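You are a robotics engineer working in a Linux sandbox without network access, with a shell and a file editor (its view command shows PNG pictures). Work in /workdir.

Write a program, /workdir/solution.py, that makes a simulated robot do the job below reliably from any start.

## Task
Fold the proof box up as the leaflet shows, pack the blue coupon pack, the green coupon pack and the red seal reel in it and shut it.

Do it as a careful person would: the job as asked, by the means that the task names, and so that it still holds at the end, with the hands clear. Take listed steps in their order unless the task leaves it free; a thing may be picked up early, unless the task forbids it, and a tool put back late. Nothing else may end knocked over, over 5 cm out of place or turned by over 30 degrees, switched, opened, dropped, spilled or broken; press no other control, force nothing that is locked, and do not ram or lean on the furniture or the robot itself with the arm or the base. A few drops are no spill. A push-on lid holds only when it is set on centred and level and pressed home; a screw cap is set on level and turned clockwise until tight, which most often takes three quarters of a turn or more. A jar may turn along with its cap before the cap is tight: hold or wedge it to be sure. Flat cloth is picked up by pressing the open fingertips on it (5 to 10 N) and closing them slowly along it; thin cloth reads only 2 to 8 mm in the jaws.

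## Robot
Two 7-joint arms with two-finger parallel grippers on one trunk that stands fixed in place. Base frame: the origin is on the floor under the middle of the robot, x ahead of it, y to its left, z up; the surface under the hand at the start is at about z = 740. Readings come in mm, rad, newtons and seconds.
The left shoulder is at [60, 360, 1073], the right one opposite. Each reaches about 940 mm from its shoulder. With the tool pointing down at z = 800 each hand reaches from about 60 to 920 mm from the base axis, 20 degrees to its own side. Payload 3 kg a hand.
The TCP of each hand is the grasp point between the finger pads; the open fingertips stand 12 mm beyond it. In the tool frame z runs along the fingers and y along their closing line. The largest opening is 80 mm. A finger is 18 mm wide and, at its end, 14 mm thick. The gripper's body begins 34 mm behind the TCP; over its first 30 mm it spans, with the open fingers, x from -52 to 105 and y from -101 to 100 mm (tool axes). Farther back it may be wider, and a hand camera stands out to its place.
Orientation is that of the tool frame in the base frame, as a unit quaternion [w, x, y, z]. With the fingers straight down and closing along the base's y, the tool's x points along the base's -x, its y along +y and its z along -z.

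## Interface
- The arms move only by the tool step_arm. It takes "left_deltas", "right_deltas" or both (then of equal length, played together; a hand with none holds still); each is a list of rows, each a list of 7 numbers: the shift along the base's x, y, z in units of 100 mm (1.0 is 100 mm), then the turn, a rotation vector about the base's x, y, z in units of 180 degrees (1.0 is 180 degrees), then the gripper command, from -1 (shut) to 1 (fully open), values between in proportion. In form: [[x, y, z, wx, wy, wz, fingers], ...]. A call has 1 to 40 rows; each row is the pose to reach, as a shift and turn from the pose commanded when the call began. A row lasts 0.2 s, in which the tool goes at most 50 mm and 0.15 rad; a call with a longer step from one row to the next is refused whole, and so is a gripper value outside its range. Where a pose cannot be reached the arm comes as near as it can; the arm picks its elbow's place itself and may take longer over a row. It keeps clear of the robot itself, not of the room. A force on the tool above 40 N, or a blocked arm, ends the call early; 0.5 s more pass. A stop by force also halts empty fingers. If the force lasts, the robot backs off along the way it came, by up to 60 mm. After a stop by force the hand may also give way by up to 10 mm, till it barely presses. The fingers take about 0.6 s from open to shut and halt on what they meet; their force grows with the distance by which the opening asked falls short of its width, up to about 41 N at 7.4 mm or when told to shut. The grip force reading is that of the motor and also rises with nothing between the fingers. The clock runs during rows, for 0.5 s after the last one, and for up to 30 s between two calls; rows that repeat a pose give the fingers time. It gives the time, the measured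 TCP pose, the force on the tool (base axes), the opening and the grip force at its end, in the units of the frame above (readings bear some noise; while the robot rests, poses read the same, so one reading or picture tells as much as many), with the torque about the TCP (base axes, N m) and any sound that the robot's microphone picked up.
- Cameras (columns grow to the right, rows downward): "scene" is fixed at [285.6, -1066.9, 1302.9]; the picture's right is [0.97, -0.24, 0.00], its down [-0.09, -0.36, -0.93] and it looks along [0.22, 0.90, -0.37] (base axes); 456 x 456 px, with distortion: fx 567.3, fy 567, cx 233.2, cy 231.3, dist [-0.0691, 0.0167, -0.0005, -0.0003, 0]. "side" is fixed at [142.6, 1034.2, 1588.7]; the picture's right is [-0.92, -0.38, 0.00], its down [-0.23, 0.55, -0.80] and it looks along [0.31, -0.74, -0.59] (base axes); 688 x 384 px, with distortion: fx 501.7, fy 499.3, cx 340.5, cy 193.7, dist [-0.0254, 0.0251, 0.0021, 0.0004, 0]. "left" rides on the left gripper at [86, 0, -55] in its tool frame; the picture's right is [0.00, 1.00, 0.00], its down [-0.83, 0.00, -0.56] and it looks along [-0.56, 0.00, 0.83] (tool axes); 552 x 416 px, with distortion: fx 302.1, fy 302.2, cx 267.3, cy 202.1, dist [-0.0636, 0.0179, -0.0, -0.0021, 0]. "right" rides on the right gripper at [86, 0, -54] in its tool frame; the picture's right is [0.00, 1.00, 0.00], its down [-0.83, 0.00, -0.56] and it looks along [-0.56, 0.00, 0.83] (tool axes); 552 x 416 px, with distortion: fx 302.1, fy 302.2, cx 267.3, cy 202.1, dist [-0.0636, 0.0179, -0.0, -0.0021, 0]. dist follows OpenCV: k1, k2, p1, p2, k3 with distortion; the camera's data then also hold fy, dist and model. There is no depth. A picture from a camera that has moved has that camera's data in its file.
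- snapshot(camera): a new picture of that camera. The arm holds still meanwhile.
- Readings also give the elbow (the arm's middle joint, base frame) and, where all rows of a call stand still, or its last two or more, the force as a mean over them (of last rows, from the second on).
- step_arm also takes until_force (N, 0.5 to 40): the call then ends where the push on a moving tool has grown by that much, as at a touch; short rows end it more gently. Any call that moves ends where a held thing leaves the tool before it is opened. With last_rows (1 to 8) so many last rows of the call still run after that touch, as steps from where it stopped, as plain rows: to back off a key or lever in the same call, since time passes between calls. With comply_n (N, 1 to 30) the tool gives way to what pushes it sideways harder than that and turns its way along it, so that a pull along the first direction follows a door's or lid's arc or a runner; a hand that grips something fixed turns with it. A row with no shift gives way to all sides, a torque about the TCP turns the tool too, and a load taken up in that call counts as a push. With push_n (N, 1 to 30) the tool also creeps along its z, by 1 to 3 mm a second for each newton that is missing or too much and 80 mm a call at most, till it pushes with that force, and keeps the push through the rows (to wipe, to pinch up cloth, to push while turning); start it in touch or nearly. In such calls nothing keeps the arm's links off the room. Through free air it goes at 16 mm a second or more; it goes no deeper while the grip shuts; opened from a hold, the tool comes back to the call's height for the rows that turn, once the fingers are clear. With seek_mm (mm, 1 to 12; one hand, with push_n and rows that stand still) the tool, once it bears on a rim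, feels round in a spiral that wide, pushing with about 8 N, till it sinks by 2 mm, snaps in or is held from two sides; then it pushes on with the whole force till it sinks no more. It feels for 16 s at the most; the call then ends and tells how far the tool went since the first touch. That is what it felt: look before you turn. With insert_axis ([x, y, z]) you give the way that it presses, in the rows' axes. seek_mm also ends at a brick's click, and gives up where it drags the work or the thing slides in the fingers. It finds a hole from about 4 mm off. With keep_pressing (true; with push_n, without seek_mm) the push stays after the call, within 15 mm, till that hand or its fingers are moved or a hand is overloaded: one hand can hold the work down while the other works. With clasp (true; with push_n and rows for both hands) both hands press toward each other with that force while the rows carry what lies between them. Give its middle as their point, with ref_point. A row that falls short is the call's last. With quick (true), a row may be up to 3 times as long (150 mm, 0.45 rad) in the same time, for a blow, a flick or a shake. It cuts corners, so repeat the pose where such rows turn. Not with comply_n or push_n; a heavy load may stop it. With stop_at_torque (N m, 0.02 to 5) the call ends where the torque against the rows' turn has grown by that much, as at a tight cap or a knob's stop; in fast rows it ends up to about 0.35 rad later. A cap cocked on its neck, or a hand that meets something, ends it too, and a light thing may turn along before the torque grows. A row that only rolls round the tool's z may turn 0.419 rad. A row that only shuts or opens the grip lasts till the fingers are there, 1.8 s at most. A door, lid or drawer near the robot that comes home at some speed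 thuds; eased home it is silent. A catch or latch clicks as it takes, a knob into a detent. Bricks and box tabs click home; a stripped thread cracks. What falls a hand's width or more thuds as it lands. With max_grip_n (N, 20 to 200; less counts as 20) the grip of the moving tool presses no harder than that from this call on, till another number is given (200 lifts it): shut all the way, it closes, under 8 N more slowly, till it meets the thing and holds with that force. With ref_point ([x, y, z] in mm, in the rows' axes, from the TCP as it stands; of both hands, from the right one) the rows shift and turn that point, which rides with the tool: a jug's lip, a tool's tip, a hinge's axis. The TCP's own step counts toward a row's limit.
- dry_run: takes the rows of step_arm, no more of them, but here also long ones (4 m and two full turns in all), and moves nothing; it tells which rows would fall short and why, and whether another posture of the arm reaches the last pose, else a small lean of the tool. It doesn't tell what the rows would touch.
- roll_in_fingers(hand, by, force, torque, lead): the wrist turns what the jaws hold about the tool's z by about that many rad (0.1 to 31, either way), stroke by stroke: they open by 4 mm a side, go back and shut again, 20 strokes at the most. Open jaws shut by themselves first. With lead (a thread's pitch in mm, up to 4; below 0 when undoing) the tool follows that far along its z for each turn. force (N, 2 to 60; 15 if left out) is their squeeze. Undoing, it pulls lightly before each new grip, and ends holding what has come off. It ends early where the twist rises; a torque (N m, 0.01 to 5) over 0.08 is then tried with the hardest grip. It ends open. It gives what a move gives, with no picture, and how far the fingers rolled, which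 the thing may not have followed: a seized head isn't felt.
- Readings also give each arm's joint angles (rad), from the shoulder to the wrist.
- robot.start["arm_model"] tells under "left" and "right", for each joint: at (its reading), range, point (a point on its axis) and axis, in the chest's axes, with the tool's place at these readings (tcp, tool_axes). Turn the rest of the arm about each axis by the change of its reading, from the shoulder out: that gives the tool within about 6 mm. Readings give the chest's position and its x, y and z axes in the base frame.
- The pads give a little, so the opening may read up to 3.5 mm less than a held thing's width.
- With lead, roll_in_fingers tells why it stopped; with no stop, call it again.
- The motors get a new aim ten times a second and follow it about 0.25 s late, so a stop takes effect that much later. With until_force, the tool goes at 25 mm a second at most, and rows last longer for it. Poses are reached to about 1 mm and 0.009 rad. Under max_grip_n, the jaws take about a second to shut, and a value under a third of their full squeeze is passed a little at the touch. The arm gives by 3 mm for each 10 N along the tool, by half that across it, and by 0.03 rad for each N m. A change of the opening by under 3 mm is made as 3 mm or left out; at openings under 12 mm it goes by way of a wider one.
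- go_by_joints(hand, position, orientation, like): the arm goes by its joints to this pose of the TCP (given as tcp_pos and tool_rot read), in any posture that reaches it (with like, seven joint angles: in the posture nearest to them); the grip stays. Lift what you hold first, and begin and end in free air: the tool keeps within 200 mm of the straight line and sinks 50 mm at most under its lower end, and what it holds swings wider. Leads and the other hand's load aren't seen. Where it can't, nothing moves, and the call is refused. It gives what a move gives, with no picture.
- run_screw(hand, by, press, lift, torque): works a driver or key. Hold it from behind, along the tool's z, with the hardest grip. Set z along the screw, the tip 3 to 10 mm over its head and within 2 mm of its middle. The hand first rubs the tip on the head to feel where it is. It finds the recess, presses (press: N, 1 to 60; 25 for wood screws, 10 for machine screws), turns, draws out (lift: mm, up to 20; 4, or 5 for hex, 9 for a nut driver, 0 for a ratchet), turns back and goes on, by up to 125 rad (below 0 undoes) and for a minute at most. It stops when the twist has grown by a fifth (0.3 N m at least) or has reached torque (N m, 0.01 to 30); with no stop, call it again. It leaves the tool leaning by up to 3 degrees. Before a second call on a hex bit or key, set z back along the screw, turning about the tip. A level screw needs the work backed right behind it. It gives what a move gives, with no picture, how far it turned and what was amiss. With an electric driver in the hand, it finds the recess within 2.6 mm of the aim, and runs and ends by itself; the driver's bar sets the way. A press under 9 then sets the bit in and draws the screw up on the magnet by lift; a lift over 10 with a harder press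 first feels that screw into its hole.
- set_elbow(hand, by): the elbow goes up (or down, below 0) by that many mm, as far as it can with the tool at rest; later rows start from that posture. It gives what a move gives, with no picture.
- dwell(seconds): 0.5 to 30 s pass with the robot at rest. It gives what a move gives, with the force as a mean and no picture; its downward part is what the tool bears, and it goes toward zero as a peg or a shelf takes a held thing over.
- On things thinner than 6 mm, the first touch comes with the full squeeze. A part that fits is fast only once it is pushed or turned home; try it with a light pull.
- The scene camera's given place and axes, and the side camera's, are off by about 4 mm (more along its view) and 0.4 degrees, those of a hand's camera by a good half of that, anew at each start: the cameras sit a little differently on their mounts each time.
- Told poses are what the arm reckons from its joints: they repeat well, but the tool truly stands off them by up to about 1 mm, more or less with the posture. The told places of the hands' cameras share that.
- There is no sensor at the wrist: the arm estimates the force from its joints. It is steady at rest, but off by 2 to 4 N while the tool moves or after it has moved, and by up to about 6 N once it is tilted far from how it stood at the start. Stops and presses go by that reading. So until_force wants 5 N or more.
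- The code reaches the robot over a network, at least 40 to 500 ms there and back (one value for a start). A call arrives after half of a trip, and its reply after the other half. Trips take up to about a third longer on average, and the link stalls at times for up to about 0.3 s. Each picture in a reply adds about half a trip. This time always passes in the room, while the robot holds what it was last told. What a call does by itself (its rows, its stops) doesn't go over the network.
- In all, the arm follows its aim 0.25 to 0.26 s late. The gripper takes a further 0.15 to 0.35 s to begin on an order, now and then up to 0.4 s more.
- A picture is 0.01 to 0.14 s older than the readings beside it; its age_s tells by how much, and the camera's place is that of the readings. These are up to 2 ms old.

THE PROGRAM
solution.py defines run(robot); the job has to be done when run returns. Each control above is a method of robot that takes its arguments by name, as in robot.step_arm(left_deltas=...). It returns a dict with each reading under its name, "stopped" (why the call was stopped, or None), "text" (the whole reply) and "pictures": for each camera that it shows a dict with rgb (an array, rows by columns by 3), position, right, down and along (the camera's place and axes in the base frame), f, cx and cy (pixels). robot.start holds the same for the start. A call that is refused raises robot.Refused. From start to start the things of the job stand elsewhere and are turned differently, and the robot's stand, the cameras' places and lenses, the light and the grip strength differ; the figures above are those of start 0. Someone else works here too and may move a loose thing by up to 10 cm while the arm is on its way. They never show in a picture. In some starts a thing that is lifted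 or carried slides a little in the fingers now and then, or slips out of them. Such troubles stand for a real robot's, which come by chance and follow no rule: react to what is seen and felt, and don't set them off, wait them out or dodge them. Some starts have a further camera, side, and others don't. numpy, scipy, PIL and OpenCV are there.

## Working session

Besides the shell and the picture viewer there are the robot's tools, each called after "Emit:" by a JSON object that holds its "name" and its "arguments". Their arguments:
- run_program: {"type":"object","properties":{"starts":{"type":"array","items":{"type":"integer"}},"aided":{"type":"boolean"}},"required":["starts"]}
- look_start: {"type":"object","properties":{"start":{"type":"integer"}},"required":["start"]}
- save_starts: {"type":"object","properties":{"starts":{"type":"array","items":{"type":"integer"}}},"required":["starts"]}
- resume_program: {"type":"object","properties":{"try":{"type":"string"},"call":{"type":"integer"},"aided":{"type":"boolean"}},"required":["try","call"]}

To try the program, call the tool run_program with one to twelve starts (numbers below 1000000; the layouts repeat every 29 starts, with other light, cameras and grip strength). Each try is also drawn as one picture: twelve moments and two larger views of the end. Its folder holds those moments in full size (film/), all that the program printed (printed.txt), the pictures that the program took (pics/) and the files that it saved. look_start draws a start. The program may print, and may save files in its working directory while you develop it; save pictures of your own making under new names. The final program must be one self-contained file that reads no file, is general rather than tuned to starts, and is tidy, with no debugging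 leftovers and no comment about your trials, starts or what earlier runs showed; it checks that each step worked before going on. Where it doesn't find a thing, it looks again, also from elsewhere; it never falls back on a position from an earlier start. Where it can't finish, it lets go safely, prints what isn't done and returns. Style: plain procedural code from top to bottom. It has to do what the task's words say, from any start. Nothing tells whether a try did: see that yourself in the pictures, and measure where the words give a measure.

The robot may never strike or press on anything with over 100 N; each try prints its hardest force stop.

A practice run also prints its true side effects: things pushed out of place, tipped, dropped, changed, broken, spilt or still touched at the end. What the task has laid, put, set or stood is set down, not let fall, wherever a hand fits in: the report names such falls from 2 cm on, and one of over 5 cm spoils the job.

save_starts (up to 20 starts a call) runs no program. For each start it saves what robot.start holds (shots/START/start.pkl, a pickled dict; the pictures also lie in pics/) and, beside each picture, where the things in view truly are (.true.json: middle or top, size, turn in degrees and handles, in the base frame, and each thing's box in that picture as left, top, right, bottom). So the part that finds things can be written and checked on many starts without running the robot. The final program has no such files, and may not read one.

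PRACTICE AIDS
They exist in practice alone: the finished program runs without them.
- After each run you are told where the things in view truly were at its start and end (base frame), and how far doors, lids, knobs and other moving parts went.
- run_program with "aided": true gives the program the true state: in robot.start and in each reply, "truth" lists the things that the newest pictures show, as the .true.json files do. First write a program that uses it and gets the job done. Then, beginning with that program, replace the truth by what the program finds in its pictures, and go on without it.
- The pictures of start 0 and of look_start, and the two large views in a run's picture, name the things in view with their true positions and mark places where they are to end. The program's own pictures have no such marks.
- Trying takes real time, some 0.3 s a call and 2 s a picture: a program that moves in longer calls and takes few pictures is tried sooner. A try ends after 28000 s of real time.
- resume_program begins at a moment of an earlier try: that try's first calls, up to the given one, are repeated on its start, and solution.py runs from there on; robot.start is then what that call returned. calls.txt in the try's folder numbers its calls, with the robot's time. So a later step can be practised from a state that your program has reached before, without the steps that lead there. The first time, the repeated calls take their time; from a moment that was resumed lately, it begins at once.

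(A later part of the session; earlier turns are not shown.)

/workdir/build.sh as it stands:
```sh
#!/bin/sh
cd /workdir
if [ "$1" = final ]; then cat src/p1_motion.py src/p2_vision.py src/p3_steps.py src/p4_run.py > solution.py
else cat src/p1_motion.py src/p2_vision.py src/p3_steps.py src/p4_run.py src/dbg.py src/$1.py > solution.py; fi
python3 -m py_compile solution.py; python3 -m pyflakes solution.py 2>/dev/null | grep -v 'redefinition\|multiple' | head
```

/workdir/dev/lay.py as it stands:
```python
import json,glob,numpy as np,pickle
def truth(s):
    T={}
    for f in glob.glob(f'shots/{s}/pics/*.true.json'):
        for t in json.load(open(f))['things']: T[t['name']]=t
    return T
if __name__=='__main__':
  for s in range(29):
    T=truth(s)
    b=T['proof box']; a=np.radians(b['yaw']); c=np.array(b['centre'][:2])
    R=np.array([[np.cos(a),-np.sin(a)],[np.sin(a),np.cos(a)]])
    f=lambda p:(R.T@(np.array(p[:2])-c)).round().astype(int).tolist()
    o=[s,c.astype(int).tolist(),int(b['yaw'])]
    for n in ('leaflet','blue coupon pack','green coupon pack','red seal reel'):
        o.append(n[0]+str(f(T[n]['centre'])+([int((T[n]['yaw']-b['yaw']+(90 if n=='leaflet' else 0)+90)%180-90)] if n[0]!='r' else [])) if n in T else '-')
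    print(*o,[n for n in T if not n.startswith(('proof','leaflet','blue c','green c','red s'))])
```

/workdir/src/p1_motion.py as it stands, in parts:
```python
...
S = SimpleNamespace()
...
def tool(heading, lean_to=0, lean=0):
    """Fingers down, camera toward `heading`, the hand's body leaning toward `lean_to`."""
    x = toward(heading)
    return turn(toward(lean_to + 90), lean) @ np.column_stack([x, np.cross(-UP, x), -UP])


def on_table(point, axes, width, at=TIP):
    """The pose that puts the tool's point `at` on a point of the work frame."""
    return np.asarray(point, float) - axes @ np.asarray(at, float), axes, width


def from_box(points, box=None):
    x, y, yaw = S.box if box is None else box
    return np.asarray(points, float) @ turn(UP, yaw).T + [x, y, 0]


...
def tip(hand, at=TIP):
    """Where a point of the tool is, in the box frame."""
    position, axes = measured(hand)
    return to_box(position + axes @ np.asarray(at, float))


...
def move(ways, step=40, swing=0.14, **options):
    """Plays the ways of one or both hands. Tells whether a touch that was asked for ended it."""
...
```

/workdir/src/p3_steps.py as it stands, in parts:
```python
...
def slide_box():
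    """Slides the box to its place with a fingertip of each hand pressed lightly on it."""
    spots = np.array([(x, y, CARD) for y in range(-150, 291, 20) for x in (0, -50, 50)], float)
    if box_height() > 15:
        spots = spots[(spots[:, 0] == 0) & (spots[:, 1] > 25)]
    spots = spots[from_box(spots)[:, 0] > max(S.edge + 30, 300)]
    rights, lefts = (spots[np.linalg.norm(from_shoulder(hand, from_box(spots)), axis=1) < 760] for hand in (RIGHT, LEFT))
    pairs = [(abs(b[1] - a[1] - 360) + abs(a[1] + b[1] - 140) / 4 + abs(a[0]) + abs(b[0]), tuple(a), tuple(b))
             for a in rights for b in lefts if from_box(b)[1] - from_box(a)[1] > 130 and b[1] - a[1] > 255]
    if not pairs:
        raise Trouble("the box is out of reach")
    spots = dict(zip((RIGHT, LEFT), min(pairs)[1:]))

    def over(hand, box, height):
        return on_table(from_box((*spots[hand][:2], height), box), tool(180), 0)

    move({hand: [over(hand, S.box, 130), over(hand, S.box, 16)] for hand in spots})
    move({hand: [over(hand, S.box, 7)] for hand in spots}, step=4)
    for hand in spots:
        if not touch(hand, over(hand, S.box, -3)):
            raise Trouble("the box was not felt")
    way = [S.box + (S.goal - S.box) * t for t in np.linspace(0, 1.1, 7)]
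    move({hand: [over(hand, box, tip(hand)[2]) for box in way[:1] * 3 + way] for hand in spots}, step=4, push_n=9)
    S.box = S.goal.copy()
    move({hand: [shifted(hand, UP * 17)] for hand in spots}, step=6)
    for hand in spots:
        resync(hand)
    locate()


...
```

Emit:
{"name": "run_program", "arguments": {"starts": [23], "aided": true}}

```text
start 23: the program ran to its end; ended at 211 s after 125 calls; force stops 3, the hardest at 40 N; side effects: none; picture: runs/073_start23/film.png
truly, at the start (base frame, mm): proof box middle [379.0, -131.0, 741.0], turned -10.0 degrees; blue coupon pack middle [337.0, 336.0, 750.0], turned -132.0 degrees; proof box inside top [380.0, -129.0, 743.0], turned -10.0 degrees; green coupon pack middle [329.0, 477.0, 750.0], turned -114.0 degrees; red seal reel middle [490.0, -344.0, 751.0], turned -74.0 degrees; proof box right front ear middle [474.0, -261.0, 741.0], turned to -0.0 degrees (shut 90.0, open 0.0); leaflet middle [682.0, 134.0, 873.0], turned -83.0 degrees; proof box right side middle [493.0, -150.0, 741.0], turned to 0.0 degrees (shut 90.0, open 0.0); proof box lid flap middle [433.0, 182.0, 741.0], turned to 0.0 degrees (shut 90.0, open 0.0); proof box front wall middle [361.0, -240.0, 741.0], turned to -0.0 degrees (shut 90.0, open 0.0); proof box wall top middle [356.0, -267.0, 741.0], turned to -0.0 degrees (shut 90.0, open 0.0); proof box inner wall middle [352.0, -293.0, 741.0], turned to 0.0 degrees (shut 90.0, open 0.0); proof box right back ear middle [512.0, -41.0, 741.0], turned to 0.0 degrees (shut 90.0, open 0.0); proof box lid middle [416.0, 83.0, 741.0], turned to 0.0 degrees (shut 90.0, open 0.0); proof box right lid wing middle [521.0, 68.0, 741.0], turned to 0.0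 degrees (shut 90.0, open 0.0); proof box back wall middle [398.0, -21.0, 741.0], turned to -0.0 degrees (shut 90.0, open 0.0)
truly, at the end (base frame, mm): proof box middle [382.0, -131.0, 742.0], turned -9.0 degrees; blue coupon pack middle [337.0, 336.0, 750.0], turned -132.0 degrees; proof box inside top [383.0, -129.0, 743.0], turned -9.0 degrees; green coupon pack middle [329.0, 477.0, 750.0], turned -114.0 degrees; red seal reel middle [486.0, -400.0, 751.0], turned -70.0 degrees; proof box lid middle [417.0, 83.0, 741.0], turned to 0.0 degrees (shut 90.0, open 0.0); proof box front wall middle [365.0, -240.0, 742.0], turned to 0.0 degrees (shut 90.0, open 0.0); proof box right side middle [497.0, -149.0, 742.0], turned to 0.1 degrees (shut 90.0, open 0.0); proof box lid flap middle [433.0, 183.0, 742.0], turned to 0.1 degrees (shut 90.0, open 0.0); proof box left lid wing middle [313.0, 103.0, 742.0], turned to 0.1 degrees (shut 90.0, open 0.0); proof box wall top middle [360.0, -267.0, 742.0], turned to 0.6 degrees (shut 90.0, open 0.0); proof box back wall middle [400.0, -21.0, 742.0], turned to -0.0 degrees (shut 90.0, open 0.0); proof box right lid wing middle [522.0, 69.0, 742.0], turned to 0.1 degrees (shut 90.0, open 0.0); proof box right front ear middle [478.0, -260.0, 742.0], turned to 0.0 degrees (shut 90.0, open 0.0); proof box inner wall middle [356.0, -293.0, 742.0], turned to -0.0 degrees (shut 90.0, open 0.0); proof box left side middle [268.0, -112.0, 742.0], turned to 0.1 degrees (shut 90.0, open 0.0)
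truly, parts that move: proof box right front ear turns from 90 (shut) to 0 (open) degrees: -0 at the start, -0 to 0.1 on the way, 0 at the end; proof box right side turns from 90 (shut) to 0 (open) degrees: 0 at the start, 0 to 0.1 on the way, 0.1 at the end; proof box lid flap turns from 90 (shut) to 0 (open) degrees: 0 at the start, 0 to 0.1 on the way, 0.1 at the end; proof box front wall turns from 90 (shut) to 0 (open) degrees: -0 at the start, -0 to -0 on the way, 0 at the end; proof box wall top turns from 90 (shut) to 0 (open) degrees: -0 at the start, -0 to 0.6 on the way, 0.6 at the end; proof box inner wall turns from 90 (shut) to 0 (open) degrees: 0 at the start, 0 to 0 on the way, -0 at the end; proof box right back ear turns from 90 (shut) to 0 (open) degrees: 0 at the start, 0 to 0.1 on the way, 0.1 at the end; proof box lid turns from 90 (shut) to 0 (open) degrees: 0 at the start, 0 to 0.1 on the way, 0 at the end
8]
   joints [0.02, 0.3, 0.3, 2.76, -0.02, 0.35, 0.33] [  -7.9 -111.7    5.5] [ -7.7 248.6   5.6]
   joints [0.04, 0.36, 0.28, 2.63, -0.04, 0.42, 0.35]
#66 locate: [ 395.8 -114.3   -0.8] err [-0.   1.3  0. ] |  | TRUE 
VARIANT {'spots': {'right': (0, -110), 'left': (0, 250)}, 'lean': 15} ok asked [18.5 15.   9.6] got [14.3 14.7  8.8]
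   joints [0.21, 0.34, 0.06, 2.76, -0.49, 0.04, 0.75] [  -0.2 -110.6    3.2] [  0.  250.3   3.5]
   joints [0.33, 0.31, -0.08, 2.87, -0.52, -0.05, 0.78]
#76 locate: [ 380.3 -129.7   -9.4] err [0.  1.3 0. ] |  | TRUE 
VARIANT {'spots': {'right': (0, -110), 'left': (0, 250)}, 'lean': 15} ok asked [-16.3 -14.9  -9. ] got [-15.5 -15.4  -8.6]
   joints [0.17, 0.39, 0.17, 2.64, -0.48, 0.14, 0.8] [ 50.4 -50.5   3.4] [ -0.6 270.4   3.2]
  #81 [140]  stopped in row 15 (right hand): the force on the tool passed its limit at 40 N (the readings are fro ('l', [413.0, 147.0, 756.0], [1.0, -0.1, -1.3]) ('r', [438.0, -174.0, 755.0], [-0.8, -1.7, -1.4])
   joints [0.18, 0.42, 0.18, 2.58, -0.46, 0.17, 0.8]
  TROUBLE 81 [('_slide', 1422), ('move', 171)]
#90 locate: [ 385.1 -120.9   -6.1] err [-0.   1.3 -0. ] |  | TRUE 
VARIANT {'spots': {'right': (50, -50), 'left': (0, 270)}} STOP asked [19.7 15.7  9.4] got [4.8 8.7 3.2]
   joints [0.18, 0.41, 0.18, 2.61, -0.49, 0.16, 0.83] [ 50.  -49.6   3.3] [ -0.4 269.8   3.3]
   joints [0.18, 0.39, 0.16, 2.64, -0.51, 0.12, 0.83]
#100 locate: [ 385.2 -129.1   -8.6] err [-0.1  1.2 -0. ] |  | TRUE 
VARIANT {'spots': {'right': (50, -50), 'left': (0, 270)}} ok asked [-5.5 -8.2 -3.6] got [ 0.1 -8.2 -2.5]
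   joints [0.22, 0.38, 0.18, 2.69, -0.69, 0.11, 1.08] [ -0.5 -30.3   3.5] [  1.2 270.1   3.3]
  #105 [179]  stopped in row 8 (right hand): the force on the tool passed its limit at 40 N (the readings are from ('l', [425.0, 140.0, 755.0], [0.1, 0.3, 0.8]) ('r', [384.0, -157.0, 755.0], [-0.1, -1.2, 0.5])
   joints [0.22, 0.38, 0.19, 2.68, -0.68, 0.11, 1.07]
  TROUBLE 105 [('_slide', 1422), ('move', 171)]
  #113 go_by_joints right 
#115 locate: [ 384.6 -126.9   -7.9] err [-0.2  1.6  0.1] |  | TRUE 
VARIANT {'spots': {'right': (0, -30), 'left': (0, 270)}} STOP asked [14.8 15.1  8.6] got [-0.6  2.3  0.8]
   joints [0.39, 0.36, 0.08, 2.71, -0.41, 0.07, 0.88] [  0.1 -29.8   3.3] [ -0.3 270.3   3.2]
   joints [0.41, 0.36, 0.06, 2.73, -0.42, 0.06, 0.89]
#125 locate: [ 382.  -129.2   -9.2] err [-0.4  1.4 -0. ] |  | TRUE 
VARIANT {'spots': {'right': (0, -30), 'left': (0, 270)}} ok asked [-5.  -2.3 -1.9] got [-2.6 -2.4 -1.3]
```

```bash
cd /workdir; cut -c1-200 runs/073_start23/printed.txt | grep -v TROUBLE
```

```text
#12 take_stock/take_stock: [ 379.6 -129.1   -9.7] err [ 0.2  1.4 -0. ] |  | TRUE 
stock: goal [ 400 -114    0] edge 244.0 {'blue': [338.0, 335.0], 'gree': [331.0, 476.0], 'red ': [489.0, -343.0]}
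  #15 sight red  [ 490.5 -343.3] 0 err (array([0.5, 0.7]), 751, 74)
   joints [0.36, 0.31, -0.07, 2.88, -0.39, -0.05, 0.68] [  -1.  -109.8    3.4] [ -0.1 250.3   3.4]
     0.0 [0.35, 0.31, -0.06, 2.88, -0.39, -0.05, 0.68] [-4.  -0.1  9.1] [-0.5  1.3  6.7] [  -0.8 -109.8    3.2]
     0.06 [0.35, 0.31, -0.06, 2.87, -0.39, -0.04, 0.68] [-6.3 -3.2  9.3] [3.  0.2 5.5] [   0.9 -109.1    3.1]
     0.12 [0.34, 0.31, -0.05, 2.86, -0.39, -0.04, 0.68] [-7.4 -2.3  8.7] [ 3.1 -0.8  5.1] [   3.7 -108.3    3. ]
     0.19 [0.33, 0.31, -0.04, 2.85, -0.39, -0.03, 0.68] [-7.5 -4.1 10.4] [ 3.3 -0.9  5.1] [   6.3 -106.9    3.2]
     0.25 [0.32, 0.32, -0.04, 2.85, -0.39, -0.03, 0.68] [-7.1 -4.   9.8] [ 2.9 -0.9  4.5] [   7.9 -105.9    3.2]
     0.31 [0.32, 0.32, -0.03, 2.84, -0.39, -0.02, 0.67] [-7.2 -3.5  8.3] [ 2.8 -2.   4. ] [  10.4 -104.4    2.9]
  #37 [59]  stopped in row 2 (right hand): the force on the tool passed its limit at 40 N (the readings are from ('l', [415.0, 124.0, 755.0], [0.7, -1.6, -1.9]) ('r', [375.0, -233.0, 755.0], [-2.0, -0
   joints [0.3, 0.32, -0.02, 2.83, -0.38, -0.01, 0.67]
#46 locate: [ 386.5 -124.1   -6.8] err [-0.1  1.1  0.1] |  | TRUE 
VARIANT {'spots': {'right': (0, -110), 'left': (0, 250)}, 'parts': 2} STOP asked [20.4 15.1  9.7] got [7.  5.1 3. ]
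   joints [0.26, 0.32, -0.0, 2.83, -0.49, -0.01, 0.76] [  -0.3 -109.3    3.2] [ -0.3 249.5   3.2]
   joints [0.32, 0.31, -0.06, 2.86, -0.5, -0.04, 0.76]
#56 locate: [ 381.5 -129.    -9.6] err [0.1 1.4 0.1] |  | TRUE 
VARIANT {'spots': {'right': (0, -110), 'left': (0, 250)}, 'parts': 2} ok asked [-7.  -5.1 -3. ] got [-5.  -4.9 -2.8]
   joints [0.02, 0.3, 0.3, 2.76, -0.02, 0.35, 0.33] [  -7.9 -111.7    5.5] [ -7.7 248.6   5.6]
   joints [0.04, 0.36, 0.28, 2.63, -0.04, 0.42, 0.35]
#66 locate: [ 395.8 -114.3   -0.8] err [-0.   1.3  0. ] |  | TRUE 
VARIANT {'spots': {'right': (0, -110), 'left': (0, 250)}, 'lean': 15} ok asked [18.5 15.   9.6] got [14.3 14.7  8.8]
   joints [0.21, 0.34, 0.06, 2.76, -0.49, 0.04, 0.75] [  -0.2 -110.6    3.2] [  0.  250.3   3.5]
   joints [0.33, 0.31, -0.08, 2.87, -0.52, -0.05, 0.78]
#76 locate: [ 380.3 -129.7   -9.4] err [0.  1.3 0. ] |  | TRUE 
VARIANT {'spots': {'right': (0, -110), 'left': (0, 250)}, 'lean': 15} ok asked [-16.3 -14.9  -9. ] got [-15.5 -15.4  -8.6]
   joints [0.17, 0.39, 0.17, 2.64, -0.48, 0.14, 0.8] [ 50.4 -50.5   3.4] [ -0.6 270.4   3.2]
  #81 [140]  stopped in row 15 (right hand): the force on the tool passed its limit at 40 N (the readings are fro ('l', [413.0, 147.0, 756.0], [1.0, -0.1, -1.3]) ('r', [438.0, -174.0, 755.0], [-0.8, -
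   joints [0.18, 0.42, 0.18, 2.58, -0.46, 0.17, 0.8]
#90 locate: [ 385.1 -120.9   -6.1] err [-0.   1.3 -0. ] |  | TRUE 
VARIANT {'spots': {'right': (50, -50), 'left': (0, 270)}} STOP asked [19.7 15.7  9.4] got [4.8 8.7 3.2]
   joints [0.18, 0.41, 0.18, 2.61, -0.49, 0.16, 0.83] [ 50.  -49.6   3.3] [ -0.4 269.8   3.3]
   joints [0.18, 0.39, 0.16, 2.64, -0.51, 0.12, 0.83]
#100 locate: [ 385.2 -129.1   -8.6] err [-0.1  1.2 -0. ] |  | TRUE 
VARIANT {'spots': {'right': (50, -50), 'left': (0, 270)}} ok asked [-5.5 -8.2 -3.6] got [ 0.1 -8.2 -2.5]
   joints [0.22, 0.38, 0.18, 2.69, -0.69, 0.11, 1.08] [ -0.5 -30.3   3.5] [  1.2 270.1   3.3]
  #105 [179]  stopped in row 8 (right hand): the force on the tool passed its limit at 40 N (the readings are from ('l', [425.0, 140.0, 755.0], [0.1, 0.3, 0.8]) ('r', [384.0, -157.0, 755.0], [-0.1, -1
   joints [0.22, 0.38, 0.19, 2.68, -0.68, 0.11, 1.07]
  #113 go_by_joints right 
#115 locate: [ 384.6 -126.9   -7.9] err [-0.2  1.6  0.1] |  | TRUE 
VARIANT {'spots': {'right': (0, -30), 'left': (0, 270)}} STOP asked [14.8 15.1  8.6] got [-0.6  2.3  0.8]
   joints [0.39, 0.36, 0.08, 2.71, -0.41, 0.07, 0.88] [  0.1 -29.8   3.3] [ -0.3 270.3   3.2]
   joints [0.41, 0.36, 0.06, 2.73, -0.42, 0.06, 0.89]
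#125 locate: [ 382.  -129.2   -9.2] err [-0.4  1.4 -0. ] |  | TRUE 
VARIANT {'spots': {'right': (0, -30), 'left': (0, 270)}} ok asked [-5.  -2.3 -1.9] got [-2.6 -2.4 -1.3]
```

```bash
cd /workdir; python3 - <<'E'
s=open('src/p3_steps.py').read()
old='''    def over(hand, box, height):
        return on_table(from_box((*spots[hand][:2], height), box), tool(180), 0)

    move({hand: [over(hand, S.box, 130), over(hand, S.box, 16)] for hand in spots})
'''
new='''    leans = {hand: 15 * (from_box(spot, S.goal)[0] > from_box(spot)[0]) for hand, spot in spots.items()}
    corners = {hand: (-9 if leans[hand] else 0, 0, 12) for hand in spots}

    def over(hand, box, height):
        return on_table(from_box((*spots[hand][:2], height), box), tool(180, 0, leans[hand]), 0, corners[hand])

    move({hand: [over(hand, S.box, 130), over(hand, S.box, 16)] for hand in spots})
'''
assert old in s
s=s.replace(old,new)
s=s.replace("over(hand, box, tip(hand)[2]) for box in way[:1]","over(hand, box, tip(hand, corners[hand])[2]) for box in way[:1]")
s=s.replace('''    """Slides the box to its place with a fingertip of each hand pressed lightly on it."""''','''    """Slides the box to its place with a fingertip of each hand pressed lightly on it.

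    A hand that moves away from the robot leans ahead, so that its fingers trail and do not dig in.
    """''')
open('src/p3_steps.py','w').write(s)
E
./build.sh t2; python3 dev/lay.py 2>/dev/null | cut -c1-160
```

```text
0 [574, 46] -25 - b[-239, 256, 82] g[-7, 377, -20] r[89, -290] []
1 [389, 32] 3 l[368, 4, -12] b[-44, 440, 43] g[259, 284, 6] r[164, -367] []
2 [470, -186] -17 - b[-150, 429, -86] g[-158, 578, -20] r[192, -225] []
3 [687, -70] 11 - b[1, 556, -84] g[184, 413, 57] r[-144, -229] []
4 [588, -153] 26 - b[128, 364, -48] g[407, 263, -69] r[-207, -347] []
5 [540, -49] -14 - b[-152, 345, -40] g[-21, 422, 79] r[127, -279] []
6 [540, 8] 28 - b[128, 353, 45] g[324, 149, 87] r[-48, -356] []
7 [498, -153] 30 l[335, -144, -24] b[199, 422, -63] g[393, 257, 87] r[-102, -264] []
8 [451, -193] -6 - b[149, 386, -5] g[4, 515, 54] r[-104, -238] []
9 [449, -12] -20 - b[191, 442, 32] g[-67, 368, 12] r[161, -204] []
10 [547, 122] -171 - b[48, -289, 67] g[-97, -259, -29] r[83, 426] []
11 [628, -116] 0 - b[-134, 430, -9] g[-4, 538, -74] r[-102, -243] []
12 [548, -133] 24 - b[177, 426, -14] g[398, 252, 16] r[-145, -358] []
13 [529, 58] -32 l[349, 67, 29] b[-205, 280, 72] g[-42, 429, 72] r[166, -220] []
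14 [497, -33] -29 - b[-223, 368, -31] g[-85, 461, 58] r[98, -244] []
15 [541, -58] 2 - b[-19, 388, -39] g[203, 349, 70] r[-80, -260] []
16 [607, -224] -13 l[239, 188, 8] b[-30, 488, 67] g[-229, 444, 75] r[-152, -228] []
17 [546, -36] 39 - b[212, 369, 81] g[435, 291, 9] r[-112, -224] []
18 [629, -157] -7 - b[-17, 488, -89] g[87, 463, 59] r[158, -187] []
19 [505, -220] -15 l[273, 261, 12] b[-175, 421, 56] g[-24, 467, -74] r[202, -248] []
20 [483, -173] 23 - b[229, 373, 32] g[90, 397, 53] r[-189, -169] []
21 [426, -175] -9 - b[-93, 424, 85] g[111, 483, -46] r[163, -220] []
22 [510, -61] 1 l[284, -118, -8] b[-73, 397, -51] g[218, 337, -21] r[-54, -358] []
23 [379, -131] -10 l[252, 314, 17] b[-122, 453, 58] g[-155, 590, 76] r[146, -190] []
24 [457, -14] 3 - b[6, 477, 35] g[152, 463, 72] r[-1, -280] []
25 [434, -100] -10 l[316, 170, 17] b[-159, 508, 0] g[84, 472, 11] r[174, -279] []
26 [654, -23] 2 - b[7, 413, 61] g[115, 387, -59] r[-68, -321] []
27 [614, -26] 50 - b[347, 132, -6] g[315, 388, -58] r[-262, -199] []
28 [550, -106] 20 l[232, -169, -7] b[36, 394, 10] g[76, 494, -29] r[-159, -234] []
```

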